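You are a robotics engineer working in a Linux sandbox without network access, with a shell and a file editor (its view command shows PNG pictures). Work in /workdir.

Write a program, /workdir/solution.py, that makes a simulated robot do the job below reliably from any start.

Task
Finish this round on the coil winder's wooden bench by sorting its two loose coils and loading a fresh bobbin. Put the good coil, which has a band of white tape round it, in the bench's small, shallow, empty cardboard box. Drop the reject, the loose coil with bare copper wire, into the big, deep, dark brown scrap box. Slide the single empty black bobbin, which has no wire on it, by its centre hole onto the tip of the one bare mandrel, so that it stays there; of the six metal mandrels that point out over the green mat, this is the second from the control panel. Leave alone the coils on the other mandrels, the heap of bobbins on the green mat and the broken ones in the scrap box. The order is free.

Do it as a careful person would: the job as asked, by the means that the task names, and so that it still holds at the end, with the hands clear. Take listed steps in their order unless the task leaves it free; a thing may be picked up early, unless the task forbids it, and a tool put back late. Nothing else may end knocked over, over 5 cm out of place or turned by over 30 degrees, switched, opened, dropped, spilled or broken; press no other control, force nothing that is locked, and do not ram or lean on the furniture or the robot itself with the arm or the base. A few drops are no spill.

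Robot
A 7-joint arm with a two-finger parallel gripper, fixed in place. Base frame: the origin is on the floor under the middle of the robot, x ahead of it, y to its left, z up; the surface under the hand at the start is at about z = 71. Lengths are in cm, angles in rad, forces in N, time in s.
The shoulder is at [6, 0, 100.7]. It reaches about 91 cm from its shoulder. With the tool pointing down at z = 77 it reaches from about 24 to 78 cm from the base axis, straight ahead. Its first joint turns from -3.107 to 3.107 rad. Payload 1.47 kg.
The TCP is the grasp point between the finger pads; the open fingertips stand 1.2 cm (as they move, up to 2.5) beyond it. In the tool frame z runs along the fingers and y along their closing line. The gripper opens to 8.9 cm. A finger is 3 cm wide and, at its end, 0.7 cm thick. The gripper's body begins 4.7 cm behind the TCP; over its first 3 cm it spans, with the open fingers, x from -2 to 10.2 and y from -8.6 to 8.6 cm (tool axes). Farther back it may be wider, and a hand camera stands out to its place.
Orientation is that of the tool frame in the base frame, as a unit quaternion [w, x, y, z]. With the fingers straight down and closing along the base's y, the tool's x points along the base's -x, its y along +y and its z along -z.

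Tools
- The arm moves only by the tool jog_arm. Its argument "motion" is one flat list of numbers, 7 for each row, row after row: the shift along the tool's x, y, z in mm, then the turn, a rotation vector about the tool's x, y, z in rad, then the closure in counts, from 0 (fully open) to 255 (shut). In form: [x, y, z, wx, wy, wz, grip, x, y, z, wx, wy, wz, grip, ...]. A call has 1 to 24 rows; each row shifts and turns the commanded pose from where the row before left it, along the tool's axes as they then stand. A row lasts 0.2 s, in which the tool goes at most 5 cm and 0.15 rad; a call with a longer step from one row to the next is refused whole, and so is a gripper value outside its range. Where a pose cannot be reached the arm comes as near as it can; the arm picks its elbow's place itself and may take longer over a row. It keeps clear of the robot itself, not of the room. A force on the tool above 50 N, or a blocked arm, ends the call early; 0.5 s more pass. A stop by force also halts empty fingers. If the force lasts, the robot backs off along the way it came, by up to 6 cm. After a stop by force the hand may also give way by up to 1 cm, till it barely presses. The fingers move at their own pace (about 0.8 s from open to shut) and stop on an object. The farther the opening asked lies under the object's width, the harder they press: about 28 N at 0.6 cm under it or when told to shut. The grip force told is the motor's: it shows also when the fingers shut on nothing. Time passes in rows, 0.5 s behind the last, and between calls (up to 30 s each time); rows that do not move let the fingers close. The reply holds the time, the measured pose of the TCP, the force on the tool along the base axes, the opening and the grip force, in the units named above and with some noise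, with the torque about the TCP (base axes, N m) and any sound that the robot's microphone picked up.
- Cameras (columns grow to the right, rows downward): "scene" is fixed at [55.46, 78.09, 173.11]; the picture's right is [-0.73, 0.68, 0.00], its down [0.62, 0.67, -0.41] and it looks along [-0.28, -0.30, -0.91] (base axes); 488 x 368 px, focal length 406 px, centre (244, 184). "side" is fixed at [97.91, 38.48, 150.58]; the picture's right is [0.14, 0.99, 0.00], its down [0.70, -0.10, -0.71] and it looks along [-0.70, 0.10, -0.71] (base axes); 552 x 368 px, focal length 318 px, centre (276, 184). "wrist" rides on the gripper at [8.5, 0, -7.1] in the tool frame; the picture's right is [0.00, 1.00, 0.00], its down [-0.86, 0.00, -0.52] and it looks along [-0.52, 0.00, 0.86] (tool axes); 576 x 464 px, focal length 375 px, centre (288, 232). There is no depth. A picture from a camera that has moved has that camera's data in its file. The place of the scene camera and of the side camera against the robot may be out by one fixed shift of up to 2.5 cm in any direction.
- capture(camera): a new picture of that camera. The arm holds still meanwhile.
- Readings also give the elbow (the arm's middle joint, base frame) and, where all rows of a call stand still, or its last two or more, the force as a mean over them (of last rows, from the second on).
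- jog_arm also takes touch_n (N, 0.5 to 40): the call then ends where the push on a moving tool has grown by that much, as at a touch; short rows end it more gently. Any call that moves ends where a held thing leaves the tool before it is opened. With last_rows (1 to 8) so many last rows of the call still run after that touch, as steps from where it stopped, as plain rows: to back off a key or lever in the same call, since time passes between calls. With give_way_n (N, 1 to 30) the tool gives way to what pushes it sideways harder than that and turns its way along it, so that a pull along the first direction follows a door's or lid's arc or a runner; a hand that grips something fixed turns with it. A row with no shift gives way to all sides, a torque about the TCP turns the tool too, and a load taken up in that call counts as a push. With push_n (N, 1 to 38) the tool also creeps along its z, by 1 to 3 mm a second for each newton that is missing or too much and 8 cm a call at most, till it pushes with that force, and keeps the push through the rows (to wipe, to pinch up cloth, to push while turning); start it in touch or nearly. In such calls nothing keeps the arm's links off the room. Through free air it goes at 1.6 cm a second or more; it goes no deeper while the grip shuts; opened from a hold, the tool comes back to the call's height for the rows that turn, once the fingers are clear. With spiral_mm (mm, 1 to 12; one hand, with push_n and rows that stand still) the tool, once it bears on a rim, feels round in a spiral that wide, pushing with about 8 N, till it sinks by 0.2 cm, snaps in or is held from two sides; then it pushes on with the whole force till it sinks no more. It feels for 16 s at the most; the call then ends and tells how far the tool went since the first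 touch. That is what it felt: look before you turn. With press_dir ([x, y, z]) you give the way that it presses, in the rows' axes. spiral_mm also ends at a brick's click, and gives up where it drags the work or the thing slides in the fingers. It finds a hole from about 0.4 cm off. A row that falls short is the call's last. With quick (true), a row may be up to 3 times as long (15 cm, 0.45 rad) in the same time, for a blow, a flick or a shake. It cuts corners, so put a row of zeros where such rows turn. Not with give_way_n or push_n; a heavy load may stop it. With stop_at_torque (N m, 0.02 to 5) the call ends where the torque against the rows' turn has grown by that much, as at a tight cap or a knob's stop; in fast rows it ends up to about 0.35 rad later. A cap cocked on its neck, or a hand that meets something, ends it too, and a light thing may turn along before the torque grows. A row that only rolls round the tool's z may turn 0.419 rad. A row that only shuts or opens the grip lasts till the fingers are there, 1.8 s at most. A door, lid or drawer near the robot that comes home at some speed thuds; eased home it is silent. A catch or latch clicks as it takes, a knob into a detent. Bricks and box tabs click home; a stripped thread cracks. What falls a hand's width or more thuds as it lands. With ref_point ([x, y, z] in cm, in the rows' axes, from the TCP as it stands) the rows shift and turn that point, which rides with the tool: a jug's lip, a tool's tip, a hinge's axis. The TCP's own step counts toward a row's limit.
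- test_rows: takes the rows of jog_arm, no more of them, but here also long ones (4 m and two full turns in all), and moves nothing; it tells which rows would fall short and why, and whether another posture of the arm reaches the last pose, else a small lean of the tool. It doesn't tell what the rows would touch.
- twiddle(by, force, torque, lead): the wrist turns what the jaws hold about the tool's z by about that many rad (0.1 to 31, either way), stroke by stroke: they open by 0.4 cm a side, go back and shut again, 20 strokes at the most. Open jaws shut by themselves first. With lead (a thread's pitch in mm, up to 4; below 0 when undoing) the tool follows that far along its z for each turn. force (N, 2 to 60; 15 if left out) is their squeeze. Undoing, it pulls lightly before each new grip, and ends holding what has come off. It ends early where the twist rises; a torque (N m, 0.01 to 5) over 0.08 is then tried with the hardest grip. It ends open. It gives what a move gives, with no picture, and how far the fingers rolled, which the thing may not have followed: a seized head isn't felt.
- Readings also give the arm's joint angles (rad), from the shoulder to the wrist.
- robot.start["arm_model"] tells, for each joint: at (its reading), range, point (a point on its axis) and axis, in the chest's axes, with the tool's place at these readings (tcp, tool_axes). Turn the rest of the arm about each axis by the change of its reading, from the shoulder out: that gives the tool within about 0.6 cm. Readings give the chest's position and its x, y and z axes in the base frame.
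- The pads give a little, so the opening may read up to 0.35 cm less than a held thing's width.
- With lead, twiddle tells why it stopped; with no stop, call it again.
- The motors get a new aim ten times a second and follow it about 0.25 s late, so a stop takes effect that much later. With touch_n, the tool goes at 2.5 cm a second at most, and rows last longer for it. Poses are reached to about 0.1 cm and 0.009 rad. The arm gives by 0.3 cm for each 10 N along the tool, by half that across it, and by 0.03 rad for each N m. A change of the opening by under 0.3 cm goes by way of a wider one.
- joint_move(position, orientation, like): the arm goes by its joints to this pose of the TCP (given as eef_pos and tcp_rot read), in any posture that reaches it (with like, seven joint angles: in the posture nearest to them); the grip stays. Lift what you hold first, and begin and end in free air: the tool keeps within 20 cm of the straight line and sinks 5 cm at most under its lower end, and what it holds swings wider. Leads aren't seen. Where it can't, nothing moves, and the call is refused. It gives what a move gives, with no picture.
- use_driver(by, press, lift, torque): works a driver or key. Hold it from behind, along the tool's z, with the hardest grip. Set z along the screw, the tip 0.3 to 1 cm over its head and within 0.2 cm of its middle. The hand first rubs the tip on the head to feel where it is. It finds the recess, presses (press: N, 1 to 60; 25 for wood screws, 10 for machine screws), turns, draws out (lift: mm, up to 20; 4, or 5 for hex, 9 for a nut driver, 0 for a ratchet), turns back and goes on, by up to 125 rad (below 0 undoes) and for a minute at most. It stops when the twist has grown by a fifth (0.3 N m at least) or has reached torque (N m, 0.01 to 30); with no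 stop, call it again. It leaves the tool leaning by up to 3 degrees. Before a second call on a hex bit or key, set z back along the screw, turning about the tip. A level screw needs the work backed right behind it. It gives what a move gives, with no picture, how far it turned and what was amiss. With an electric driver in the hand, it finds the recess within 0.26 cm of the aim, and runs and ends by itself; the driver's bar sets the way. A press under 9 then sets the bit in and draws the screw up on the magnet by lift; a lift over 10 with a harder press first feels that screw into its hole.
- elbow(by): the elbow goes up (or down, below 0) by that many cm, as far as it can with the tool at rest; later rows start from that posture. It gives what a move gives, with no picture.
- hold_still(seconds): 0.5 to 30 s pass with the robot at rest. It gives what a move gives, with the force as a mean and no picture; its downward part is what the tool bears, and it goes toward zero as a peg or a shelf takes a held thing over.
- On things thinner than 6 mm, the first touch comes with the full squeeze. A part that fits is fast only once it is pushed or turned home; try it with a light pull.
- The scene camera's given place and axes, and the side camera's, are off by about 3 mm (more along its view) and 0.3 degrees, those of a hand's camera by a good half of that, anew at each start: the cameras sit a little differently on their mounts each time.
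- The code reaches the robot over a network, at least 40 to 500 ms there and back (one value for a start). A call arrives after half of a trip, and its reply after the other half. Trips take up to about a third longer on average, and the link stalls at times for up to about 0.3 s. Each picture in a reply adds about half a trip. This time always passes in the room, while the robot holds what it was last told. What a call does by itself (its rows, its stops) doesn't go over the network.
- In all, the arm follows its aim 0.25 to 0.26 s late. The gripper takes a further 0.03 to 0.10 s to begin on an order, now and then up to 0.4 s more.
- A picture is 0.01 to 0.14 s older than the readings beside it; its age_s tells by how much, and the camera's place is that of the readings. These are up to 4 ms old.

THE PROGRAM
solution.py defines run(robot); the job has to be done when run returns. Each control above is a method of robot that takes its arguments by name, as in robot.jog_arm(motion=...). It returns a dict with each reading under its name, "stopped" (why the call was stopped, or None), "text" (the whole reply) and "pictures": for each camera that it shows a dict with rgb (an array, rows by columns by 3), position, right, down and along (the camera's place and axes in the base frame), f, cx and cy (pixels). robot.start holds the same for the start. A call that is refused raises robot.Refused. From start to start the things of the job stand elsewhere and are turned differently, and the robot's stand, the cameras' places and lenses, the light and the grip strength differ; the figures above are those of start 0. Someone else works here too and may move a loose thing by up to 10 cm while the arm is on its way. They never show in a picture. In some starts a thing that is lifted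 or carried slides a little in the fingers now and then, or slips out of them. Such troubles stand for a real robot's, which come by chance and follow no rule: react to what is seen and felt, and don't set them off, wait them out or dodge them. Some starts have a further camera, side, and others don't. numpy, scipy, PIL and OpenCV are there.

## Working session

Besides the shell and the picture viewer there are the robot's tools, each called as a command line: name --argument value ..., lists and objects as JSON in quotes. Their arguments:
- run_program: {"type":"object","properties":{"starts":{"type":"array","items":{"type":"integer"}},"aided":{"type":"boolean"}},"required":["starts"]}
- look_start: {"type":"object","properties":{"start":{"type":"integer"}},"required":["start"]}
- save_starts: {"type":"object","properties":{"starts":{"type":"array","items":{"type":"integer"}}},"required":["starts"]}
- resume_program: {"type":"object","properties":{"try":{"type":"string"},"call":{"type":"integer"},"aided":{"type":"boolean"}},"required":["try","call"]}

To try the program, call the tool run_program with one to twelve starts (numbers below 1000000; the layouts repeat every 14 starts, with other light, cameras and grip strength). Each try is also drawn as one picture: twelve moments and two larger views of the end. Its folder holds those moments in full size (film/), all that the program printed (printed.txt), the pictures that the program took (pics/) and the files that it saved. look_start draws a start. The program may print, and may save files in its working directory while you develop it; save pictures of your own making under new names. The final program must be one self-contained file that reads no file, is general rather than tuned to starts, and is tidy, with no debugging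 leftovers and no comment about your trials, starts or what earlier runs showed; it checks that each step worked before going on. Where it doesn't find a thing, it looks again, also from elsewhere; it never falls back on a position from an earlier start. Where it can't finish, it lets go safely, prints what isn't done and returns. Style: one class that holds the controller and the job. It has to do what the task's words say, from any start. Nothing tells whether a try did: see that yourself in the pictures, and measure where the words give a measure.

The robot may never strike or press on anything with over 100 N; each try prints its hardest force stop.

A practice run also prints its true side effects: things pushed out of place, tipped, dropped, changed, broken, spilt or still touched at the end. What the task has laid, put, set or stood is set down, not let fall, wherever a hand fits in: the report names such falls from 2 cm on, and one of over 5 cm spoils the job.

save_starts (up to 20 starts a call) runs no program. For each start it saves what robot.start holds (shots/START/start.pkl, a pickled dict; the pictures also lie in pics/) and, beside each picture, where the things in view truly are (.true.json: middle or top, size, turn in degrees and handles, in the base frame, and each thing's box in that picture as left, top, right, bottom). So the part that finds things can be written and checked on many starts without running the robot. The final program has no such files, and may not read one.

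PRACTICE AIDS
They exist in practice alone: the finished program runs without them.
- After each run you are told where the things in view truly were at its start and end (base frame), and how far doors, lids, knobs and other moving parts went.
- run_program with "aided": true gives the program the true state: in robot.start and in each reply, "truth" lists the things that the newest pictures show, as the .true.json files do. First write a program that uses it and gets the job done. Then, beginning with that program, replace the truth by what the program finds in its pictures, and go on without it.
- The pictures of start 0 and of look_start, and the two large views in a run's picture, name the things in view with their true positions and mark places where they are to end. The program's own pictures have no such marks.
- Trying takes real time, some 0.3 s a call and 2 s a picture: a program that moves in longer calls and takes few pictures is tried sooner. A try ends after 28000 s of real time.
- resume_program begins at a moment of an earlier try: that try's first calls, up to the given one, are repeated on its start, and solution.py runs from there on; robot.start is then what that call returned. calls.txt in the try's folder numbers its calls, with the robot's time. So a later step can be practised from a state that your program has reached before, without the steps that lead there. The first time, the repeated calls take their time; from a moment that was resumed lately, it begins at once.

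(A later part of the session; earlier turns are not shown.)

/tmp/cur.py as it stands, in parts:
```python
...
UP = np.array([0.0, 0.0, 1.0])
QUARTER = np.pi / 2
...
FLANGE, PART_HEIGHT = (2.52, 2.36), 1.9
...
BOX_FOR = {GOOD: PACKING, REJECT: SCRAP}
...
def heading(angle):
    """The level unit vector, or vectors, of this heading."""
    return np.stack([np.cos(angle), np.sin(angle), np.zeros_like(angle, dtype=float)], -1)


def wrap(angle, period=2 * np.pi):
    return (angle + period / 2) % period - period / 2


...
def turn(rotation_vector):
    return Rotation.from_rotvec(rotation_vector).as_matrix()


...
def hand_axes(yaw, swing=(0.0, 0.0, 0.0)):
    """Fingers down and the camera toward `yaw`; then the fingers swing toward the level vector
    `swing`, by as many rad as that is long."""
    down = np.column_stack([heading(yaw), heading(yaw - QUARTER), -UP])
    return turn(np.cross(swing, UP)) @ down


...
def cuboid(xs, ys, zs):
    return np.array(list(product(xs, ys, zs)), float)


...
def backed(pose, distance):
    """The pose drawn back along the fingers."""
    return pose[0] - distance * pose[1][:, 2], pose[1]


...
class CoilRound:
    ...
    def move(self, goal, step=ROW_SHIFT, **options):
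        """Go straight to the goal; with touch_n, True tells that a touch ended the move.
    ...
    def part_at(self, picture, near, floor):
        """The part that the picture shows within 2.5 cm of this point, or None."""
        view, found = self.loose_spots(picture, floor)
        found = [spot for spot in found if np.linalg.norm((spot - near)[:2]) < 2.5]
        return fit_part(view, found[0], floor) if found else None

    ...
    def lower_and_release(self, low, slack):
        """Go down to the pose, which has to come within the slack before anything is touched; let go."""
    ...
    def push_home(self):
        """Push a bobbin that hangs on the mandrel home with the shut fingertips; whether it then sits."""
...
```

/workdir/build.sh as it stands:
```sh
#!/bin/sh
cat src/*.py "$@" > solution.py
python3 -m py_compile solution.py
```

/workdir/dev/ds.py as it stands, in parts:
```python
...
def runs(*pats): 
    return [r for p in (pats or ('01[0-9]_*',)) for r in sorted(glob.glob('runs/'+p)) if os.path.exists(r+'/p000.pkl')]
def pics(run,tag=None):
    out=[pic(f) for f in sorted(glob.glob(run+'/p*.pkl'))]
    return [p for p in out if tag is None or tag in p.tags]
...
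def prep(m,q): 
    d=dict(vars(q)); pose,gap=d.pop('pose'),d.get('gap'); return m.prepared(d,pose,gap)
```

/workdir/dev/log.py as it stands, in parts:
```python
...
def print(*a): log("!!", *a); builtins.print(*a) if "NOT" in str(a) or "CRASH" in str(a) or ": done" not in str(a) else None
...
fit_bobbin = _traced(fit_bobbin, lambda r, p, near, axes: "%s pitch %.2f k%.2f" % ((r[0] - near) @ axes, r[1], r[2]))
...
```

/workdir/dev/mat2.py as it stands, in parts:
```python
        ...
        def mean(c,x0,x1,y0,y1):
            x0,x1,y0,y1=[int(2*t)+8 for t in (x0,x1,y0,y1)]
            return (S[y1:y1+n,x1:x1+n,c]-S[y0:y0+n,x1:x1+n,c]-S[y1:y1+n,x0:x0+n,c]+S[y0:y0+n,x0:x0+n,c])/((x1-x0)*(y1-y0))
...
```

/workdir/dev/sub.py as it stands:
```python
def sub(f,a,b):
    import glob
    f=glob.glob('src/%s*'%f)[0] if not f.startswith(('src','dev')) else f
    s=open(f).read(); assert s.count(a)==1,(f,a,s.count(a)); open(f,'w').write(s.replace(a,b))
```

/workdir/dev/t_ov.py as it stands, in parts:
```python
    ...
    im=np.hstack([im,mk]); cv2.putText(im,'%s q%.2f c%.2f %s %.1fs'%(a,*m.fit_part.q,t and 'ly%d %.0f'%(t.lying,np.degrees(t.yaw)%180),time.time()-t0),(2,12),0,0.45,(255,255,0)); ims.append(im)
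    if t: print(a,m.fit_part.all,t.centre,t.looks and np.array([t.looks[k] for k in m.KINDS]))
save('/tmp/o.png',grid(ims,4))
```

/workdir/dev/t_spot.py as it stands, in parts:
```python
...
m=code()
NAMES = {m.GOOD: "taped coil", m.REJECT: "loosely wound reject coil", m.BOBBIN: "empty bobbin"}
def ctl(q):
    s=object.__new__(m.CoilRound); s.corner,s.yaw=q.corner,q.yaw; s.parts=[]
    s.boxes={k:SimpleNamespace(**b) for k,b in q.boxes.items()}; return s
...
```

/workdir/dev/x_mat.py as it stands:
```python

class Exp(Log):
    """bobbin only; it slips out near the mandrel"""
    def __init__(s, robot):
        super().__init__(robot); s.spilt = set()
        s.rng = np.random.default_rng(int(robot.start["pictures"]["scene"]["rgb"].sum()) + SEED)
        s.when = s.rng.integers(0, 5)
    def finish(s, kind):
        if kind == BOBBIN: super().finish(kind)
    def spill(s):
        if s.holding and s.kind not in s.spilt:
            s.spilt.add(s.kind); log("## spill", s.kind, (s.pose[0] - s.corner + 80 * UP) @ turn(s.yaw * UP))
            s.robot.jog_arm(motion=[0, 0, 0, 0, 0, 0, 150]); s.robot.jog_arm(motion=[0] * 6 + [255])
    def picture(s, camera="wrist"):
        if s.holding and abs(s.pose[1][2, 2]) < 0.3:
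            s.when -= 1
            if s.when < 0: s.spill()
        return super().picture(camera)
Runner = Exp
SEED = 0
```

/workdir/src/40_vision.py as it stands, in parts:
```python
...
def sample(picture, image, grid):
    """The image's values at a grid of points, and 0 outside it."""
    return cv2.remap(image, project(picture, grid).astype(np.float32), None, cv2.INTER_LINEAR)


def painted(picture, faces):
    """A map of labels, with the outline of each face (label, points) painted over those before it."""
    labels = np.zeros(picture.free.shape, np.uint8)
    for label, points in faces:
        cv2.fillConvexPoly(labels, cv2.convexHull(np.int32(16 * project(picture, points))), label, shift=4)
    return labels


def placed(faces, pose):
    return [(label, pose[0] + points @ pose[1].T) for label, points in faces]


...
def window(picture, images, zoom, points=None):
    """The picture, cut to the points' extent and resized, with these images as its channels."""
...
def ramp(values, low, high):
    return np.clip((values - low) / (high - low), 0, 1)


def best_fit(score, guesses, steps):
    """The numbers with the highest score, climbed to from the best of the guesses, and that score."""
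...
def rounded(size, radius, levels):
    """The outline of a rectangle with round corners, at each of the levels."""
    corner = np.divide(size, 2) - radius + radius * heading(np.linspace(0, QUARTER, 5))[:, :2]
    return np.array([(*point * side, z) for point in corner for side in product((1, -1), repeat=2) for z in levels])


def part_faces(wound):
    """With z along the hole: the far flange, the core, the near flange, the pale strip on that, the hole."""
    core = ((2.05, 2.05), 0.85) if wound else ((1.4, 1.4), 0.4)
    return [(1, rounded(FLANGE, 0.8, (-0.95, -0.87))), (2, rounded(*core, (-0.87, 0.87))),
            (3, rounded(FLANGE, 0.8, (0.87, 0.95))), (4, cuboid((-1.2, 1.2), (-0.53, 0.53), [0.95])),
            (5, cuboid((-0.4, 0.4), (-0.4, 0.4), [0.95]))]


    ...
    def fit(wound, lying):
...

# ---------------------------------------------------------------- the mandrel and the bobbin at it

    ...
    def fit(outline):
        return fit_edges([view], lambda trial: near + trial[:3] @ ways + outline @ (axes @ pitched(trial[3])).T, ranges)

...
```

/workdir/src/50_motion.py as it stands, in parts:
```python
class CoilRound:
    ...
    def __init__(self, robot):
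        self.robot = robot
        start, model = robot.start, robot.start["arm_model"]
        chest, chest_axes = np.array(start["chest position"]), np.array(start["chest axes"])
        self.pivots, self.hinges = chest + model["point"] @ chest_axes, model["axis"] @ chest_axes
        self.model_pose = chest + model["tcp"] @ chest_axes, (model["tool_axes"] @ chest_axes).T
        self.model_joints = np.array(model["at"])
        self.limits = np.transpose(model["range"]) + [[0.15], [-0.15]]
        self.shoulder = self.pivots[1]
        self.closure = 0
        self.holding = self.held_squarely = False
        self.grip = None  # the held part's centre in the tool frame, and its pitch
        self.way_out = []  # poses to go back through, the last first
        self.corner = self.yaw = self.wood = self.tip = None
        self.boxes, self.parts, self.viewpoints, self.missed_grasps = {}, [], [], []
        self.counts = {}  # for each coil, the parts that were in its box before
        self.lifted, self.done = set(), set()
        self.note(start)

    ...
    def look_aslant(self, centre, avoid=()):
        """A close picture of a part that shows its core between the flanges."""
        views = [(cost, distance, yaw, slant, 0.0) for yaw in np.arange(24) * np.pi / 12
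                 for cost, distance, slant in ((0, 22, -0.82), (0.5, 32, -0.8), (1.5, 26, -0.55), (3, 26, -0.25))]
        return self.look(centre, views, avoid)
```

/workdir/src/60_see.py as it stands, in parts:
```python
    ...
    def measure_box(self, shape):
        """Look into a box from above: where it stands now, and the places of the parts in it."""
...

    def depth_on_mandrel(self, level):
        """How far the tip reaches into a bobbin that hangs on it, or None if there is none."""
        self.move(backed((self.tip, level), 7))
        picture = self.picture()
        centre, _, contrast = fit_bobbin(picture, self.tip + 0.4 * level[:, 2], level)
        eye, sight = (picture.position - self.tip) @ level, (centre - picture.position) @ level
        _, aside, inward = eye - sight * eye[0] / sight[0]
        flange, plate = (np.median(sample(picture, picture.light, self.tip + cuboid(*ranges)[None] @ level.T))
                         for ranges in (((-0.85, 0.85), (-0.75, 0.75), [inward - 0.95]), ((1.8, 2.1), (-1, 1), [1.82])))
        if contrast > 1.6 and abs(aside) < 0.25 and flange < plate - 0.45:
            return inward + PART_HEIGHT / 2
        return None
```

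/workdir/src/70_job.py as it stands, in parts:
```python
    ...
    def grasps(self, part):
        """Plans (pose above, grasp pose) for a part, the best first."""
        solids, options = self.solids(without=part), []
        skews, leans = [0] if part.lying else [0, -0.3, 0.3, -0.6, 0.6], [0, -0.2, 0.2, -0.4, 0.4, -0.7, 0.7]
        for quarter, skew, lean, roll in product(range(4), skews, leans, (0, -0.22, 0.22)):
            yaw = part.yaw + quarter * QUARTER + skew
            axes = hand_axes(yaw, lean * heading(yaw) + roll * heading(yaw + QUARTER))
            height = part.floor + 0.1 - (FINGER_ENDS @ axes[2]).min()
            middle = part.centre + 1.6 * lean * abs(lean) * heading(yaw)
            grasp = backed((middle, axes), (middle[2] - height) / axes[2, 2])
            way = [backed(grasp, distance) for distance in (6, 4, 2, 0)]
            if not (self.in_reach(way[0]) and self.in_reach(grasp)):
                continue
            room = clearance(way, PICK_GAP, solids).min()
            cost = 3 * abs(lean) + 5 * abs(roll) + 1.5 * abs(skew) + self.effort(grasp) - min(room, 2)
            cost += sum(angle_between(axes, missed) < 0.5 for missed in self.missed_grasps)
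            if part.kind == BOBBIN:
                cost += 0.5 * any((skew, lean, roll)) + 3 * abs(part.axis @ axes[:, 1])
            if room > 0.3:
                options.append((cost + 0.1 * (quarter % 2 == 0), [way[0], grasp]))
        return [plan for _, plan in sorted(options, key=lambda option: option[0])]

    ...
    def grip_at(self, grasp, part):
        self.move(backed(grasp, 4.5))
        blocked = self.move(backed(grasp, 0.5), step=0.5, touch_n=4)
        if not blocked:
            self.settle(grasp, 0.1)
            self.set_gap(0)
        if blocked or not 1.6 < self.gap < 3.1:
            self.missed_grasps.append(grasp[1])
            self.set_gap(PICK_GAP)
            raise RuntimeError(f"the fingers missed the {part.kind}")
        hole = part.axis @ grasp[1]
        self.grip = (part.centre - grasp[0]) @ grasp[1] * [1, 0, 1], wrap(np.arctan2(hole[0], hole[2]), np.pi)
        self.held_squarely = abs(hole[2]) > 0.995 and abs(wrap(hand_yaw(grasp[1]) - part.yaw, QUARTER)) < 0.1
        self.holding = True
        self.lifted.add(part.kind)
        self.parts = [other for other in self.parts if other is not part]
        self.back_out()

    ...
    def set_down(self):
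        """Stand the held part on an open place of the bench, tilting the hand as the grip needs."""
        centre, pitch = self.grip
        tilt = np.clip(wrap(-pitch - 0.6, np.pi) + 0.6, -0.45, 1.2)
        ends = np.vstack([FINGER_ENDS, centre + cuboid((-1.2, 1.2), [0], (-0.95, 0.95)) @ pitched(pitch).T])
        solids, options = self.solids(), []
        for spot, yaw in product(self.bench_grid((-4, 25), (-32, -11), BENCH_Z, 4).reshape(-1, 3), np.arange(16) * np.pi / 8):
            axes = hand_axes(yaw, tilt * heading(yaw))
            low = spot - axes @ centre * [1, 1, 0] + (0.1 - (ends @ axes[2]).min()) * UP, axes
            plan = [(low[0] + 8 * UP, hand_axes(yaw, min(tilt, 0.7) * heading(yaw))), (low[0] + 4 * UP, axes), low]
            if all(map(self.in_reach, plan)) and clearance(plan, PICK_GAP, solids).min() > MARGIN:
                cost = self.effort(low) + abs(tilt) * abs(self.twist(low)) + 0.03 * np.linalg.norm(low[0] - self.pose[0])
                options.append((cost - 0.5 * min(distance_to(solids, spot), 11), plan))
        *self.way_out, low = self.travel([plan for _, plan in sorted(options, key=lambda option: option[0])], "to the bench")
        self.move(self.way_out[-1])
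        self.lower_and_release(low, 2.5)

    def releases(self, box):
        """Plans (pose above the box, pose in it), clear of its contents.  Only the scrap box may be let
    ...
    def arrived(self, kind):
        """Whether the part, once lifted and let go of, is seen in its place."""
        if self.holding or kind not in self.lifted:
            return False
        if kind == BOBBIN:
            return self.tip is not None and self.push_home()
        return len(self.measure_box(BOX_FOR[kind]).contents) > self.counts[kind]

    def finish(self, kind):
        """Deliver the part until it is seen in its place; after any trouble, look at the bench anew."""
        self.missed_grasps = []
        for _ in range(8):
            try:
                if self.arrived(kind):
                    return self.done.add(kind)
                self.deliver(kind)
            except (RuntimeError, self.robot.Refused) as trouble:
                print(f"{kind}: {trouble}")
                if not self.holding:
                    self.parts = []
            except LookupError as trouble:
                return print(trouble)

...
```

View /tmp/o.png

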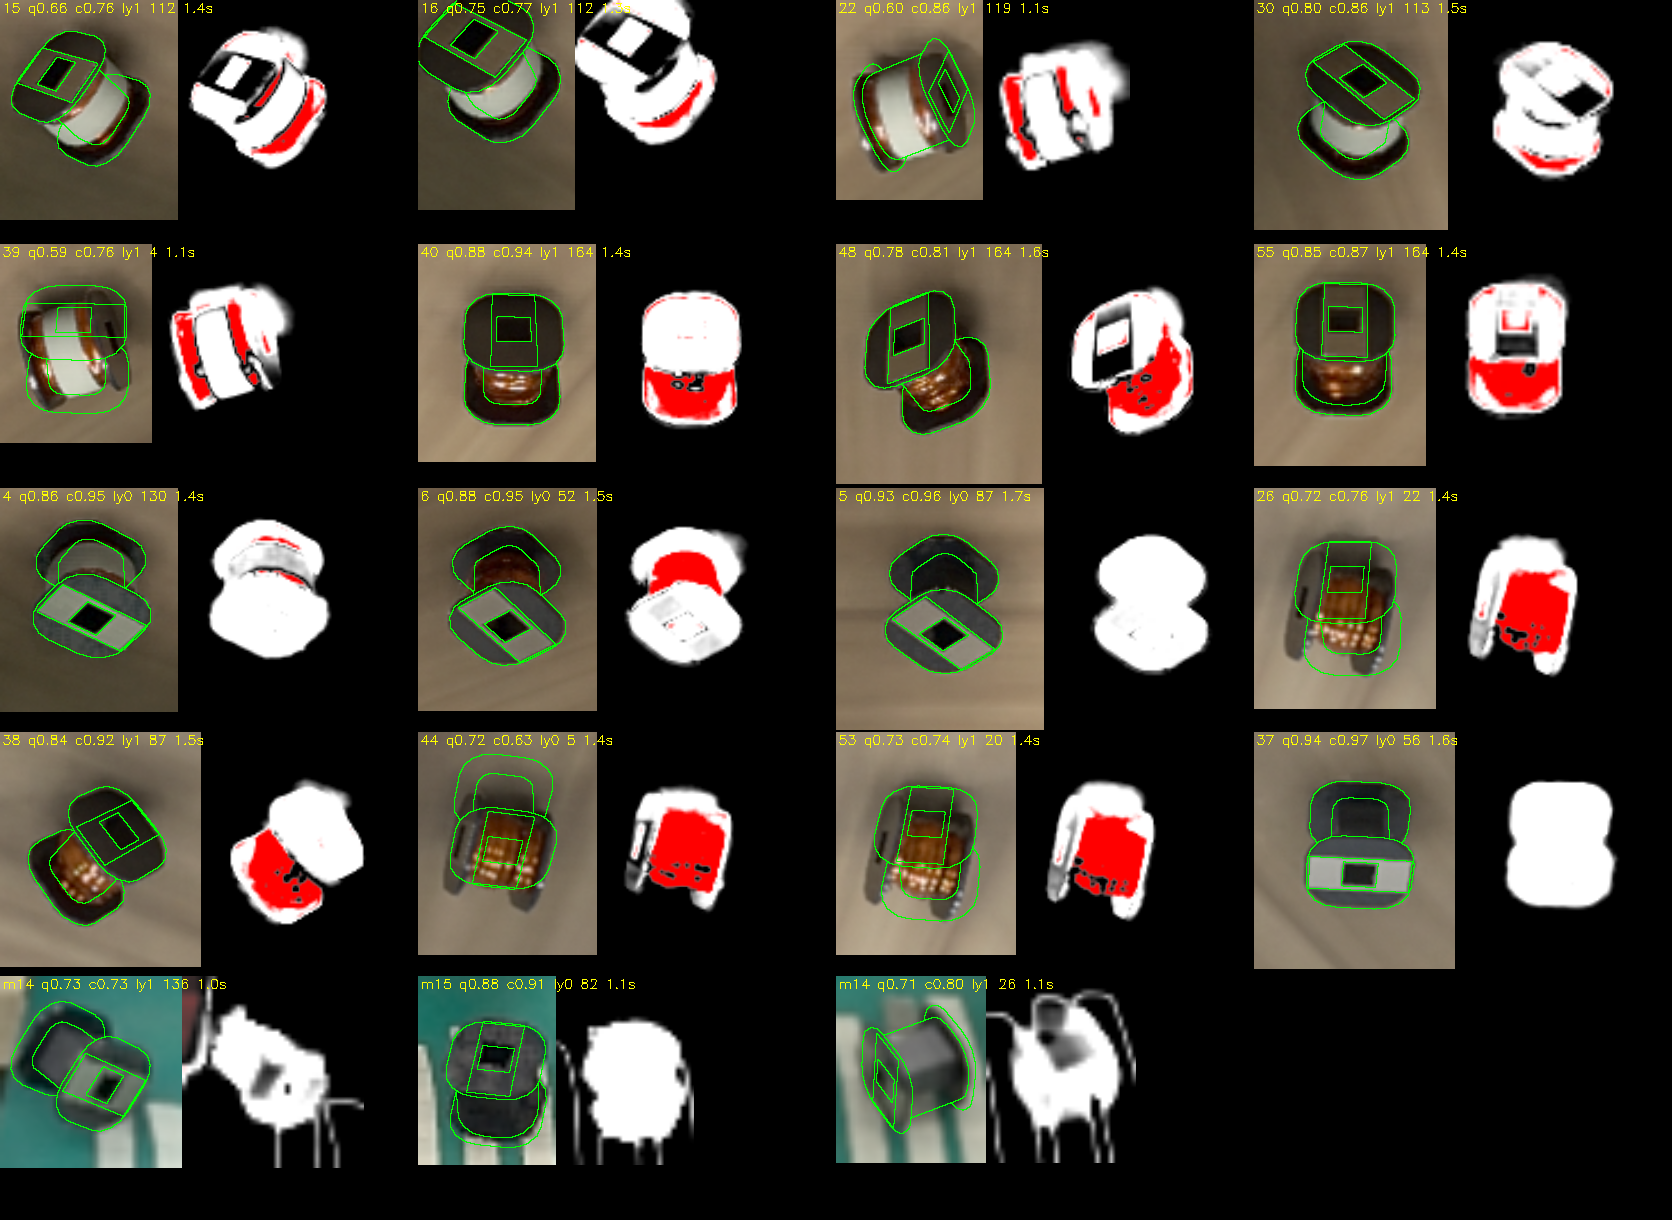

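```bash
cd /workdir; python3 - <<'E'
import sys; sys.path.insert(0,'dev')
from sub import sub
s=open('src/40_vision.py').read()
a=s.index('def part_faces('); b=s.index('# ---------------------------------------------------------------- the mandrel and')
s=s[:a]+'''# A part's faces, with z along its hole, and which of them are alike in the maps marked, wire and shade.
GROUND, SHADOW, FAR_FLANGE, CORE, NEAR_FLANGE, STRIP, HOLE = range(7)
PART_FACES = [(FAR_FLANGE, rounded(FLANGE, 0.8, (-0.95, -0.87))), (CORE, rounded((CW, CW), 0.6, (-0.87, 0.87))),
              (NEAR_FLANGE, rounded(FLANGE, 0.8, (0.87, 0.95))), (STRIP, cuboid((-1.2, 1.2), (-0.53, 0.53), [0.95])),
              (HOLE, cuboid((-0.4, 0.4), (-0.4, 0.4), [0.95]))]
ALIKE = np.array([(0, 1, 2, 2, 2, 3, 2), (0, 0, 1, 2, 0, 0, 0), range(7)])
SHADOW_DISC = SR * heading(np.arange(12) * np.pi / 6)


def part_labels(view, pose, floor):
    """The faces of a coil or bobbin in this pose, and its shadow, as the view would show them."""
    height = (view.position - pose[0]) @ pose[1][:, 2]
    faces = placed([(label, points * [1, 1, np.sign(height)]) for label, points in PART_FACES], pose)
    if abs(height) < PART_HEIGHT / 2:
        faces = [faces[0], (FAR_FLANGE, faces[2][1]), faces[1]]
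    return painted(view, [(SHADOW, SHADOW_DISC + [*pose[0][:2], floor]), *faces])


def part_pose(floor, x, y, yaw, roll=None):
    """The pose of a part that stands on an end or, given a roll, lies with its hole along the yaw."""
    if roll is None:
        return np.array([x, y, floor + PART_HEIGHT / 2]), turn(yaw * UP)
    axes = np.column_stack([heading(yaw + QUARTER), UP, heading(yaw)]) @ turn(roll * UP)
    return np.array([x, y, floor + FLANGE[0] / 2]), axes


def fit_part(view, near, floor):
    """The coil or bobbin near this point, or None.  Its pose is the one that explains the most of the
    picture when each face has a colour of its own; `looks` tells how like each kind its core is."""
    zoom = np.clip(25 * np.linalg.norm(near - view.position) / view.f, 1, 3)
    view = window(view, [view.marked, view.wire, 0.5 * view.shade], zoom, near + cuboid(*[(-2.1, 2.1)] * 2, (-1.5, 1.5)))
    free = view.free > 0.5
    marked, wire, shade = (np.float64(channel[free]) for channel in view.channels)
    values = np.array([marked - marked.mean(), wire - wire.mean(), shade - shade.mean()])

    def explained(trial):
        labels = part_labels(view, part_pose(floor, *trial), floor)[free]
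        counts = np.bincount(labels, minlength=7)
        return sum(np.sum(np.bincount(groups, np.bincount(labels, row, 7)) ** 2 / (np.bincount(groups, counts) + 1e-3))
                   for groups, row in zip(ALIKE, values)) / np.sum(values ** 2)

    fits, yaws, rolls = [], np.arange(12) * np.pi / 12, np.arange(4) * np.pi / 4
    places = near[:2] + 0.5 * np.array(list(product((-1, 0, 1), repeat=2)))
    for turns in (list(product(yaws)), *(list(product(some, rolls)) for some in np.split(yaws, 4))):
        guesses, steps = [(*place, *angles) for place in places for angles in turns], (0.3, 0.3, 0.2, 0.3)
        best, _ = best_fit(explained, guesses, steps[:len(guesses[0])])
        fits.append(best_fit(explained, [best] + [(*best[:2], *angles) for angles in turns], steps[:len(best)]))
    numbers, quality = max(fits, key=lambda fit: fit[1])
    centre, axes = part_pose(floor, *numbers)
    labels = part_labels(view, (centre, axes), floor)
    core, labels = cv2.erode(np.uint8(labels == CORE), np.ones((3, 3)))[free] > 0, labels[free]
    fit_part.q = quality, marked[labels > SHADOW].mean(); fit_part.all = np.array([f[1] for f in fits])
    if quality < 0.45 or marked[labels > SHADOW].mean() < 0.5:
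        return None
    part = SimpleNamespace(centre=centre, axis=axes[:, 2], yaw=numbers[2], lying=len(numbers) > 3, floor=floor, looks=None, quality=quality)
    if core.any():
        bare = wire[core].mean()
        pale = ramp(np.median(shade[labels == GROUND]) - np.percentile(shade[core], 40), -0.85, -0.35)
        part.looks = {REJECT: bare, GOOD: (1 - bare) * pale, BOBBIN: (1 - bare) * (1 - pale)}
    return part


'''.replace('CW','1.65').replace('SR','1.5')+s[b:]
open('src/40_vision.py','w').write(s)
E
python3 dev/t_ov.py 020_start402 15 16 22 30 39 40 48 55 4 6 5 020_start404 26 38 44 53 37 021_start410 m14 021_start411 m15 021_start409 m14
```

```text
15 [0.48 0.48 0.48 0.69 0.69] [52.02 43.75 72.26] [0.84 0.16 0.  ]
16 [0.42 0.64 0.42 0.28 0.77] [51.92 43.81 72.26] [0.99 0.01 0.  ]
22 [0.56 0.56 0.54 0.65 0.64] [52.29 43.65 72.26] [0.85 0.15 0.  ]
30 [0.69 0.58 0.82 0.77 0.77] [51.9  43.61 72.26] [1. 0. 0.]
39 [0.57 0.54 0.61 0.61 0.61] [52.55 43.66 72.26] [0.77 0.23 0.  ]
40 [0.77 0.88 0.67 0.68 0.88] [45.08 39.65 72.26] [0.19 0.74 0.07]
48 [0.56 0.83 0.56 0.82 0.82] [44.79 39.71 72.26] [0.09 0.88 0.03]
55 [0.7  0.8  0.64 0.64 0.85] [44.85 39.59 72.26] [0.09 0.87 0.03]
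4 [0.86 0.64 0.73 0.66 0.66] [52.83 43.75 71.95] [0.92 0.08 0.  ]
6 [0.88 0.72 0.65 0.65 0.65] [35.5  39.55 71.95] [0.   0.81 0.19]
5 [0.94 0.83 0.84 0.73 0.73] [30.75 31.16 71.95] [0. 0. 1.]
26 [0.58 0.63 0.8  0.8  0.57] [16.65 35.3  72.26] [0.07 0.9  0.03]
38 [0.55 0.85 0.85 0.85 0.83] [16.39 35.13 72.26] [0.16 0.84 0.  ]
44 [0.57 0.55 0.78 0.79 0.58] [16.47 34.95 72.26] [0.07 0.93 0.  ]
53 [0.58 0.62 0.78 0.78 0.59] [16.65 35.24 72.26] [0.08 0.88 0.03]
37 [0.95 0.77 0.77 0.77 0.87] [37.01 33.88 71.95] [0.15 0.   0.85]
m14 [0.56 0.55 0.51 0.67 0.67] [22.02 79.19 81.26] [0.39 0.   0.61]
m15 [0.85 0.74 0.82 0.8  0.74] [35.9  76.07 80.95] [0. 0. 1.]
m14 [0.62 0.67 0.67 0.65 0.62] [43.1  75.31 81.26] [0.97 0.   0.03]
```

View /tmp/o.png

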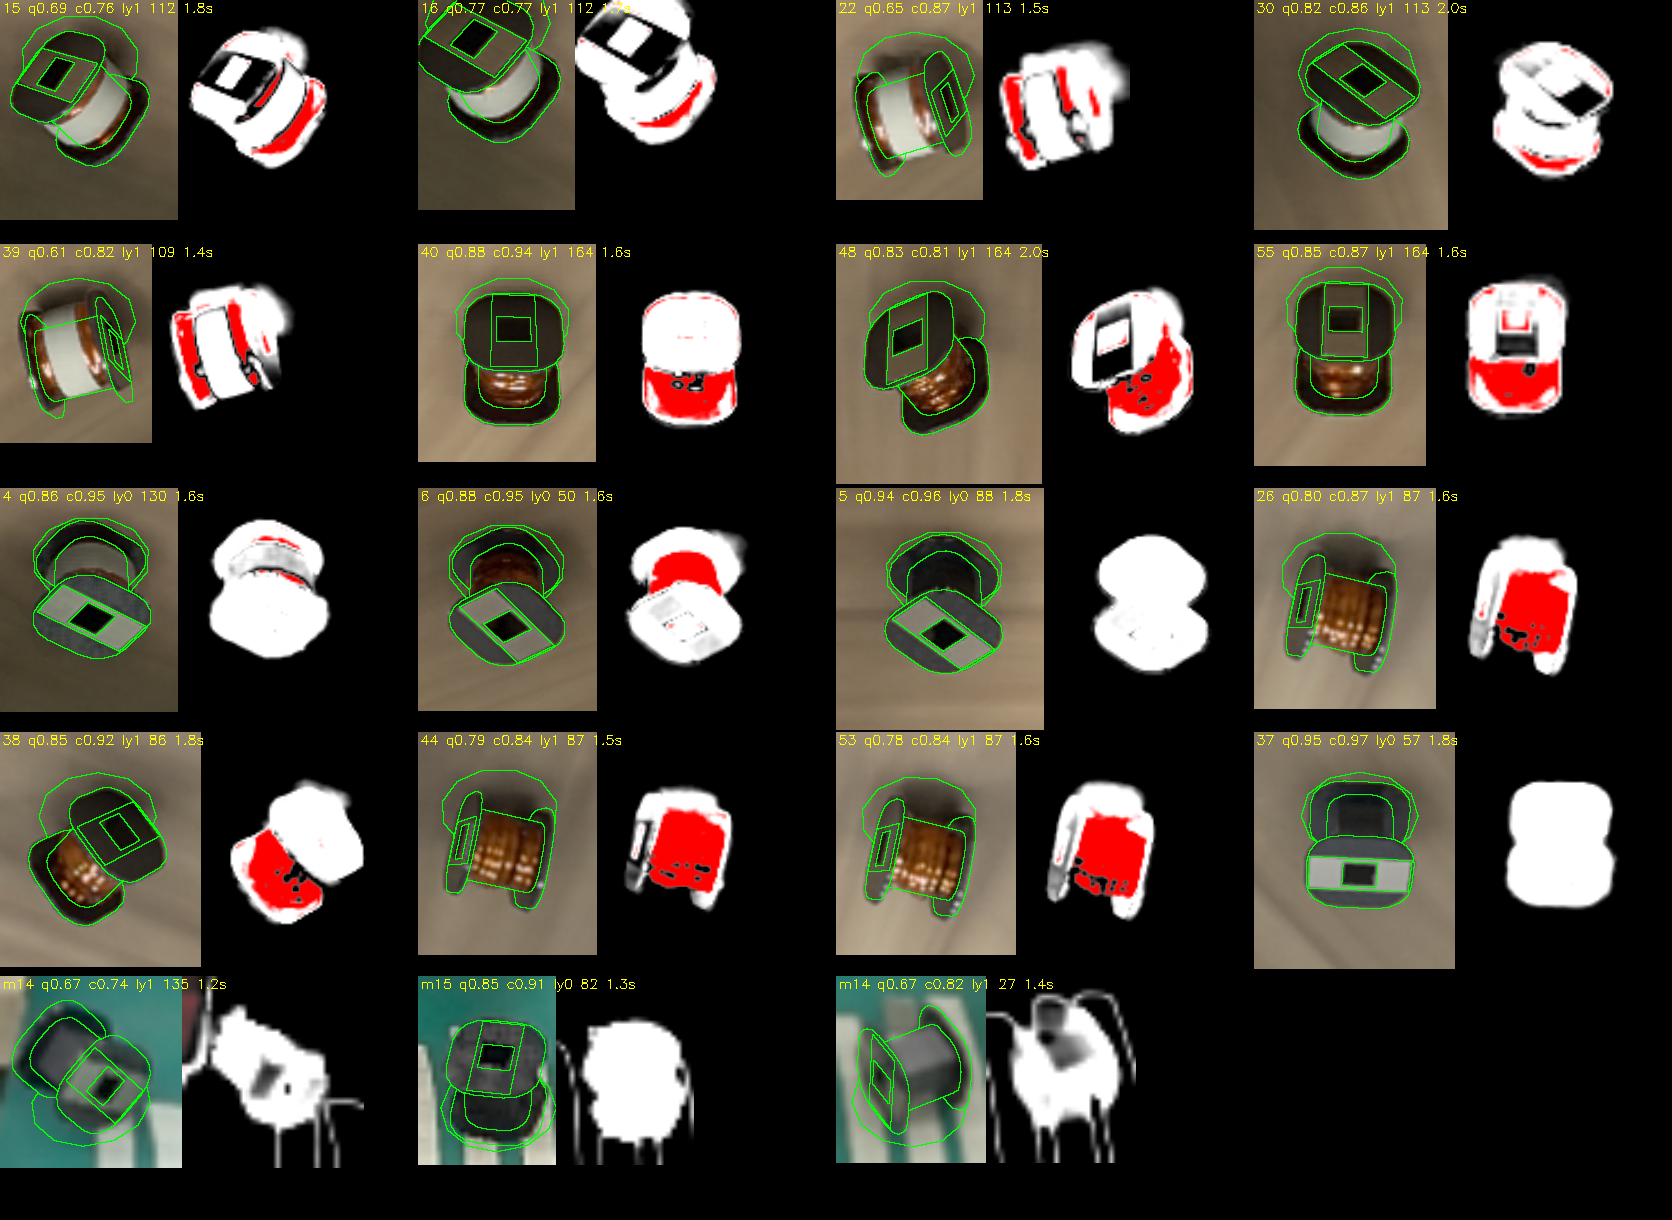

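```bash
cd /workdir; python3 - <<'E'
import sys; sys.path.insert(0,'dev')
from sub import sub
sub('40','''        pale = ramp(np.median(shade[labels == GROUND]) - np.percentile(shade[core], 40), -0.85, -0.35)
''','''        brightness = np.median(shade[labels == GROUND]) - np.percentile(shade[core], 40); fit_part.b = brightness
        pale = ramp(brightness, -0.3, 0.0) if part.lying else ramp(brightness, -0.85, -0.35)
''')
sub('dev/t_ov.py',"print(a,m.fit_part.all,t.centre,","print(a,'%.2f'%m.fit_part.b,t.centre,")
E
python3 dev/t_ov.py 020_start402 15 16 22 30 39  021_start410 m14 021_start411 m15 021_start409 m14
cat > dev/t_acc.py <<'E'
import sys; sys.path.insert(0,'dev')
from t_spot import *
R={}
for r in runs(*sys.argv[1:]):
    A=pics(r)
    for q,k in list(zip(A[3:6],NAMES))+[(p,p.kind) for p in A if p.tags[0]=='recheck']:
        q.boxes={}; t=q.T[NAMES[k]]; s=ctl(q); p=prep(m,q); c=np.array(t['centre'])
        if c[2]>72.1: continue
        f=s.part_at(p,c,71.)
        if f is None: print(r,q.file,'none'); continue
        R.setdefault((q.tags[0],k),[]).append([np.linalg.norm((f.centre-c)[:2]),abs(np.degrees(m.wrap(f.yaw-np.radians(t['yaw']),np.pi/2))),f.lying,f.quality,f.looks[k] if f.looks else 1,m.fit_part.b])
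for k,v in R.items(): v=np.array(v); print(k,len(v),'mean',v.mean(0),'max',v.max(0),'min',v.min(0)[3:])
E
python3 dev/t_acc.py '01[1-6]_*'
cat > /tmp/a.py <<'E'
import sys; sys.path.insert(0,'dev')
from t_spot import *
out={}
for r in runs('018*','019*','02*'):
    P=pics(r)
    tip=next((q.tip for q in P[::-1] if q.tip is not None),None)
    if tip is None: continue
    for q in P:
        tags=[t for t in q.tags if t!='picture']
        if tags[0] not in('measure_mandrel','depth_on_mandrel'): continue
        p=prep(m,q); a=q.yaw+m.QUARTER; level=m.hand_axes(a,m.QUARTER*m.heading(a))
        if abs((p.position-tip)@level[:,1])>1: continue
        fl,pl=(np.median(m.sample(p,p.light,tip+m.cuboid(*rg)[None]@level.T)) for rg in (((0.7,0.85),(-0.8,-0.7,0.7,0.8),[0]),((1.8,2.1),(-1,1),[1.82])))
        out.setdefault(tags[0],[]).append(fl-pl)
for k,v in out.items(): print(k,np.sort(v))
E
python3 /tmp/a.py
```

```text
15 0.51 [52.02 43.75 72.26] [0.84 0.16 0.  ]
16 0.57 [51.92 43.81 72.26] [0.99 0.01 0.  ]
22 0.30 [52.29 43.65 72.26] [0.85 0.15 0.  ]
30 0.37 [51.9  43.61 72.26] [1. 0. 0.]
39 0.34 [52.55 43.66 72.26] [0.77 0.23 0.  ]
m14 -0.66 [22.02 79.19 81.26] [0. 0. 1.]
m15 -1.14 [35.9  76.07 80.95] [0. 0. 1.]
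m14 -0.36 [43.1  75.31 81.26] [0. 0. 1.]
('look', 'good coil') 18 mean [ 0.19  0.98  0.    0.87  0.92 -0.23] max [ 0.43  3.43  0.    0.89  0.99 -0.05] min [ 0.83  0.82 -0.39]
('look', 'reject coil') 18 mean [ 0.19  1.59  0.    0.9   0.84 -0.82] max [ 0.42  3.85  0.    0.92  0.87 -0.66] min [ 0.85  0.78 -0.97]
('look', 'empty bobbin') 18 mean [ 0.18  1.42  0.    0.93  0.95 -0.86] max [ 0.42  2.72  0.    0.95  1.   -0.74] min [ 0.89  0.79 -1.1 ]
('recheck', 'good coil') 18 mean [ 0.16  0.55  0.    0.92  1.   -0.26] max [0.35 1.32 0.   0.94 1.   0.03] min [ 0.88  1.   -1.1 ]
('recheck', 'reject coil') 18 mean [ 0.18  0.6   0.    0.91  0.77 -0.77] max [ 0.33  1.73  0.    0.93  0.87 -0.56] min [ 0.86  0.64 -0.99]
('recheck', 'empty bobbin') 11 mean [ 0.17  0.44  0.    0.94  0.91 -0.84] max [ 0.35  1.19  0.    0.96  1.   -0.7 ] min [ 0.91  0.69 -1.  ]
measure_mandrel [-0.56 -0.55 -0.53 -0.51 -0.51 -0.5  -0.5  -0.49 -0.49 -0.47 -0.44]
depth_on_mandrel [-2.33 -2.16 -2.08 -2.03 -2.   -1.99 -1.95 -1.92 -1.9  -1.74 -1.26 -1.24 -1.17 -1.15 -1.14 -1.14 -1.14 -1.13 -1.12 -1.12 -0.5 ]
```

```bash
cd /workdir; python3 - <<'E'
import sys; sys.path.insert(0,'dev')
from sub import sub
sub('40','ramp(brightness, -0.85, -0.35)','ramp(brightness, -0.8, -0.3)')
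s=open('src/60_see.py').read()
a=s.index('    def depth_on_mandrel(')
s=s[:a]+'''    def depth_on_mandrel(self, level):
        """How far the tip reaches into a bobbin that hangs on it (0 if that is unclear), or None if
        there is none: a bobbin hides the bright holder behind the tip."""
        self.move(backed((self.tip, level), 7))
        picture = self.picture()
        patches = cuboid((0.7, 0.85), (-0.8, -0.7, 0.7, 0.8), [0]), cuboid((1.8, 2.1), (-1, 1), [1.82])
        holder, plate = (np.median(sample(picture, picture.light, self.tip + patch[None] @ level.T)) for patch in patches)
        if holder > plate - 0.82:
            return None
        centre, _, contrast = fit_bobbin(picture, self.tip + 0.4 * level[:, 2], level)
        eye, sight = (picture.position - self.tip) @ level, (centre - picture.position) @ level
        _, aside, inward = eye - sight * eye[0] / sight[0]
        return inward + PART_HEIGHT / 2 if contrast > 1.6 and abs(aside) < 0.25 else 0.0
'''
open('src/60_see.py','w').write(s)
sub('50','''        views = [(cost, distance, yaw, slant, 0.0) for yaw in np.arange(24) * np.pi / 12
                 for cost, distance, slant in ((0, 22, -0.82), (0.5, 32, -0.8), (1.5, 26, -0.55), (3, 26, -0.25))]
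''','''        choices = (0, 22, -0.82, 0), (0.5, 32, -0.8, 0), (1.5, 26, -0.55, 0), (2, 25, 0.75, 1.1), (3, 26, -0.25, 0)
        views = [(cost, distance, yaw, slant, tilt) for yaw in np.arange(24) * np.pi / 12
                 for cost, distance, slant, tilt in choices]
''')
sub('70','[0, -0.2, 0.2, -0.4, 0.4, -0.7, 0.7]','[0, -0.2, 0.2, -0.4, 0.4, -0.7, 0.7, 0.95, 1.2]')
sub('70','''        self.holding = True
''','''        self.holding = self.under_way = True
''')
sub('50','self.holding = self.held_squarely = False\n','self.holding = self.held_squarely = False\n        self.under_way = False  # the part was lifted, and it is not yet known where it came to rest\n')
sub('70','''        self.lower_and_release(low, 2.5)
''','''        self.lower_and_release(low, 2.5)
        self.under_way = False
''')
sub('70','''        if self.holding or kind not in self.lifted:
            return False
        if kind == BOBBIN:
            return self.tip is not None and self.push_home()
        return len(self.measure_box(BOX_FOR[kind]).contents) > self.counts[kind]
''','''        if self.holding or not self.under_way:
            return False
        if kind == BOBBIN:
            there = self.tip is not None and self.push_home()
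        else:
            there = len(self.measure_box(BOX_FOR[kind]).contents) > self.counts[kind]
        self.under_way = False
        return there
''')
sub('70','''        self.missed_grasps = []
        for _ in range(8):''','''        self.missed_grasps, self.under_way = [], False
        for _ in range(12):''')
E
./build.sh dev/log.py dev/x_mat.py
```

```text
(no output)
```

run_program --starts '[408,409,410,411]'

```text
start 408: the program ran to its end; ended at 363 s after 227 calls; force stops 0; side effects: none; picture: runs/022_start408/film.png
truly, at the start (base frame, cm): taped coil middle [51.0, -42.1, 71.9], turned 136.0 degrees; empty packing box middle [39.6, -70.9, 74.5], turned 130.0 degrees; loosely wound reject coil middle [44.4, -21.3, 71.9], turned 132.0 degrees; brown scrap box middle [60.2, -8.1, 78.0], turned -177.0 degrees; empty bobbin middle [41.9, -32.0, 71.9], turned 168.0 degrees; second side A mandrel top [69.8, -37.6, 94.1], turned -90.0 degrees; emergency stop knob middle [71.0, 0.4, 94.6], slid to 0.0 (shut 0.0, open 0.7); yellow reset button middle [73.0, -3.7, 93.5], slid to -0.0 (shut 0.0, open 0.4); red stop button middle [74.1, -8.0, 93.3], slid to -0.0 (shut 0.0, open 0.4); broken bobbin middle [56.6, -2.8, 72.3], turned 179.0 degrees; broken bobbin middle [54.5, -12.7, 72.3], turned -101.0 degrees; green start button middle [75.4, -12.5, 93.1], slid to -0.0 (shut 0.0, open 0.4); turret clamp lever middle [72.2, -18.0, 91.4], turned to -0.0 degrees (shut 0.0, open 55.0); broken bobbin middle [59.5, -10.8, 72.3], turned -141.0 degrees
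truly, at the end (base frame, cm): taped coil middle [51.0, -42.1, 71.9], turned 136.0 degrees; empty packing box middle [39.6, -70.9, 74.5], turned 130.0 degrees; loosely wound reject coil middle [44.4, -21.3, 71.9], turned 132.0 degrees; brown scrap box middle [60.2, -8.1, 78.0], turned -177.0 degrees; empty bobbin middle [69.9, -37.6, 93.7], turned 90.0 degrees; second side A mandrel top [69.8, -37.6, 94.1], turned -90.0 degrees; wound coil middle [69.8, -27.6, 93.7], turned -90.0 degrees; wound coil middle [69.8, -47.6, 93.7], turned -90.0 degrees
truly, parts that move: emergency stop knob slides from 0 (shut) to 7 (open) mm: 0 at the start, 0 to 0 on the way, 0 at the end; yellow reset button slides from 0 (shut) to 4 (open) mm: -0 at the start, -0 to -0 on the way, -0 at the end; red stop button slides from 0 (shut) to 4 (open) mm: -0 at the start, -0 to -0 on the way, -0 at the end; green start button slides from 0 (shut) to 4 (open) mm: -0 at the start, -0 to -0 on the way, -0 at the end; turret clamp lever turns from 0 (shut) to 55 (open) degrees: -0 at the start, -0 to -0 on the way, -0 at the end; tape strip length turns from 0 (shut) to 110 (open) degrees: -0.1 at the start, -0.1 to -0 on the way, -0.1 at the end; tape strip length turns from 0 (shut) to 110 (open) degrees: -0.1 at the start, -0.1 to -0.1 on the way, -0.1 at the end; tape strip length turns from 0 (shut) to 110 (open) degrees: -0.1 at the start, -0.1 to -0 on the way, -0.1 at the end
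empty bobbin: the part slipped out of the fingers
good coil: NOT DONE
reject coil: NOT DONE

start 409: the program ran to its end; ended at 519 s after 318 calls; force stops 0; side effects: none; picture: runs/022_start409/film.png
truly, at the start (base frame, cm): taped coil middle [40.9, 58.8, 71.9], turned 2.0 degrees; empty packing box middle [63.3, 37.9, 74.5], turned -1.0 degrees; loosely wound reject coil middle [28.1, 55.8, 71.9], turned -111.0 degrees; brown scrap box middle [1.8, 74.0, 78.0], turned -32.0 degrees; empty bobbin middle [35.4, 36.8, 71.9], turned -101.0 degrees; second side A mandrel top [37.6, 79.8, 94.1], turned 0.0 degrees; emergency stop knob middle [-0.5, 81.0, 94.6], slid to 0.0 (shut 0.0, open 0.7); yellow reset button middle [3.7, 83.0, 93.5], slid to -0.0 (shut 0.0, open 0.4); red stop button middle [7.9, 84.1, 93.3], slid to -0.0 (shut 0.0, open 0.4); broken bobbin middle [1.6, 67.6, 72.3], turned -36.0 degrees
truly, at the end (base frame, cm): taped coil middle [40.9, 58.8, 71.9], turned 2.0 degrees; empty packing box middle [63.3, 37.9, 74.5], turned -1.0 degrees; loosely wound reject coil middle [28.1, 55.8, 71.9], turned -111.0 degrees; brown scrap box middle [1.8, 74.0, 78.0], turned -32.0 degrees; empty bobbin middle [33.9, 73.3, 81.0], turned 170.0 degrees; second side A mandrel top [37.6, 79.8, 94.1], turned 0.0 degrees; wound coil middle [27.6, 79.8, 93.7], turned 0.0 degrees; wound coil middle [47.6, 79.8, 93.7], turned 0.0 degrees
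truly, parts that move: emergency stop knob slides from 0 (shut) to 7 (open) mm: 0 at the start, 0 to 0 on the way, 0 at the end; yellow reset button slides from 0 (shut) to 4 (open) mm: -0 at the start, -0 to -0 on the way, -0 at the end; red stop button slides from 0 (shut) to 4 (open) mm: -0 at the start, -0 to -0 on the way, -0 at the end; turret clamp lever turns from 0 (shut) to 55 (open) degrees: -0 at the start, -0 to -0 on the way, -0 at the end; green start button slides from 0 (shut) to 4 (open) mm: -0 at the start, -0 to -0 on the way, -0 at the end; tape strip length turns from 0 (shut) to 110 (open) degrees: 0 at the start, -0.1 to 0 on the way, -0.1 at the end; tape strip end turns from 0 (shut) to 110 (open) degrees: -0 at the start, -0 to 71.7 on the way, -0 at the end; tape strip length turns from 0 (shut) to 110 (open) degrees: -0.1 at the start, -0.1 to -0.1 on the way, -0.1 at the end
empty bobbin: the part slipped out of the fingers
empty bobbin: the empty bobbin is not where it was
empty bobbin: the empty bobbin is not where it was
empty bobbin: the empty bobbin is not where it was
empty bobbin: the empty bobbin is not where it was
empty bobbin: the empty bobbin is not where it was
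empty bobbin: the empty bobbin is not where it was
empty bobbin: the empty bobbin is not where it was
empty bobbin: the empty bobbin is not where it was
empty bobbin: the empty bobbin is not where it was
empty bobbin: the empty bobbin is not where it was
empty bobbin: the empty bobbin is not where it was
good coil: NOT DONE
reject coil: NOT DONE
empty bobbin: NOT DONE

start 410: the program ran to its end; ended at 301 s after 162 calls; force stops 0; side effects: none; picture: runs/022_start410/film.png
truly, at the start (base frame, cm): taped coil middle [37.2, 49.7, 71.9], turned -76.0 degrees; empty packing box middle [64.1, 40.0, 74.5], turned -105.0 degrees; loosely wound reject coil middle [20.8, 44.9, 71.9], turned -80.0 degrees; brown scrap box middle [5.7, 65.1, 78.0], turned 18.0 degrees; empty bobbin middle [31.9, 36.2, 71.9], turned 51.0 degrees; second side A mandrel top [32.6, 79.8, 94.1], turned 0.0 degrees
truly, at the end (base frame, cm): taped coil middle [37.2, 49.7, 71.9], turned -76.0 degrees; empty packing box middle [64.1, 40.0, 74.5], turned -105.0 degrees; loosely wound reject coil middle [20.8, 44.9, 71.9], turned -80.0 degrees; brown scrap box middle [5.7, 65.1, 78.0], turned 18.0 degrees; empty bobbin middle [32.6, 79.9, 93.7], turned 180.0 degrees; second side A mandrel top [32.6, 79.8, 94.1], turned 0.0 degrees; wound coil middle [22.6, 79.8, 93.7], turned 0.0 degrees; broken bobbin middle [10.5, 60.9, 72.3], turned 14.0 degrees; wound coil middle [42.6, 79.8, 93.7], turned 0.0 degrees
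truly, parts that move: emergency stop knob slides from 0 (shut) to 7 (open) mm: 0 at the start, 0 to 0 on the way, 0 at the end; yellow reset button slides from 0 (shut) to 4 (open) mm: -0 at the start, -0 to -0 on the way, -0 at the end; red stop button slides from 0 (shut) to 4 (open) mm: -0 at the start, -0 to -0 on the way, -0 at the end; turret clamp lever turns from 0 (shut) to 55 (open) degrees: -0 at the start, -0 to -0 on the way, -0 at the end; green start button slides from 0 (shut) to 4 (open) mm: -0 at the start, -0 to -0 on the way, -0 at the end; tape strip length turns from 0 (shut) to 110 (open) degrees: -0.1 at the start, -0.1 to -0.1 on the way, -0.1 at the end; tape strip length turns from 0 (shut) to 110 (open) degrees: 0.1 at the start, 0.1 to 0.1 on the way, 0.1 at the end; tape strip length turns from 0 (shut) to 110 (open) degrees: -0.1 at the start, -0.1 to 0 on the way, -0.1 at the end
empty bobbin: the part slipped out of the fingers
good coil: NOT DONE
reject coil: NOT DONE

start 411: the program ran to its end; ended at 598 s after 368 calls; force stops 0; side effects: none; picture: runs/022_start411/film.png
truly, at the start (base frame, cm): taped coil middle [41.8, 65.0, 71.9], turned -174.0 degrees; empty packing box middle [65.9, 45.7, 74.5], turned -140.0 degrees; loosely wound reject coil middle [18.7, 52.9, 71.9], turned -51.0 degrees; brown scrap box middle [4.8, 68.7, 78.0], turned 87.0 degrees; empty bobbin middle [36.5, 48.6, 71.9], turned 72.0 degrees; second side A mandrel top [37.6, 79.8, 94.1], turned 0.0 degrees; wound coil middle [27.6, 79.8, 93.7], turned 0.0 degrees; tape strip middle [33.0, 70.9, 80.0], turned 4.0 degrees; tape strip middle [34.4, 70.8, 80.0], turned 4.0 degrees; tape strip middle [35.9, 70.9, 80.0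], turned 4.0 degrees; tape strip middle [37.4, 70.9, 80.0], turned 4.0 degrees; tape strip middle [38.8, 70.7, 80.0], turned 3.0 degrees; tape strip length middle [35.8, 72.2, 80.0], turned to -0.1 degrees (shut 0.0, open 110.0); tape strip middle [40.2, 70.8, 80.0], turned 3.0 degrees; tape strip length middle [37.3, 72.1, 80.0], turned to -0.1 degrees (shut 0.0, open 110.0); tape strip length middle [38.7, 71.9, 80.0], turned to -0.1 degrees (shut 0.0, open 110.0)
truly, at the end (base frame, cm): taped coil middle [41.8, 65.0, 71.9], turned -174.0 degrees; empty packing box middle [65.9, 45.7, 74.5], turned -140.0 degrees; loosely wound reject coil middle [18.7, 52.9, 71.9], turned -51.0 degrees; brown scrap box middle [4.8, 68.7, 78.0], turned 87.0 degrees; empty bobbin middle [41.7, 76.4, 81.3], turned 171.0 degrees; second side A mandrel top [37.6, 79.8, 94.1], turned 0.0 degrees; tape strip middle [34.4, 70.8, 80.0], turned 4.0 degrees; tape strip middle [38.8, 70.7, 80.0], turned 3.0 degrees; tape strip middle [35.9, 70.9, 80.0], turned 4.0 degrees; tape strip middle [33.0, 70.9, 80.0], turned 4.0 degrees; tape strip middle [37.4, 70.9, 80.0], turned 4.0 degrees; tape strip middle [31.5, 71.0, 80.0], turned 4.0 degrees; tape strip middle [30.1, 70.9, 80.0], turned 4.0 degrees; tape strip middle [40.2, 70.8, 80.0], turned 3.0 degrees; tape strip middle [28.7, 70.7, 80.0], turned 4.0 degrees; tape strip middle [41.8, 70.6, 80.0], turned 3.0 degrees
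truly, parts that move: tape strip length turns from 0 (shut) to 110 (open) degrees: -0.1 at the start, -0.1 to -0.1 on the way, -0.1 at the end; tape strip length turns from 0 (shut) to 110 (open) degrees: -0.1 at the start, -0.1 to -0.1 on the way, -0.1 at the end; tape strip length turns from 0 (shut) to 110 (open) degrees: -0.1 at the start, -0.1 to -0.1 on the way, -0.1 at the end; turret clamp lever turns from 0 (shut) to 55 (open) degrees: -0 at the start, -0 to -0 on the way, -0 at the end; tape strip length turns from 0 (shut) to 110 (open) degrees: -0.1 at the start, -0.1 to -0.1 on the way, -0.1 at the end; emergency stop knob slides from 0 (shut) to 7 (open) mm: 0 at the start, 0 to 0 on the way, 0 at the end; red stop button slides from 0 (shut) to 4 (open) mm: -0 at the start, -0 to -0 on the way, -0 at the end; yellow reset button slides from 0 (shut) to 4 (open) mm: -0 at the start, -0 to -0 on the way, -0 at the end
empty bobbin: the part slipped out of the fingers
empty bobbin: the empty bobbin is not where it was
empty bobbin: the empty bobbin is not where it was
empty bobbin: the empty bobbin is not where it was
empty bobbin: the empty bobbin is not where it was
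empty bobbin: the empty bobbin is not where it was
empty bobbin: the empty bobbin is not where it was
empty bobbin: the empty bobbin is not where it was
empty bobbin: the empty bobbin is not where it was
empty bobbin: the empty bobbin is not where it was
empty bobbin: the empty bobbin is not where it was
empty bobbin: the empty bobbin is not where it was
good coil: NOT DONE
reject coil: NOT DONE
empty bobbin: NOT DONE
```

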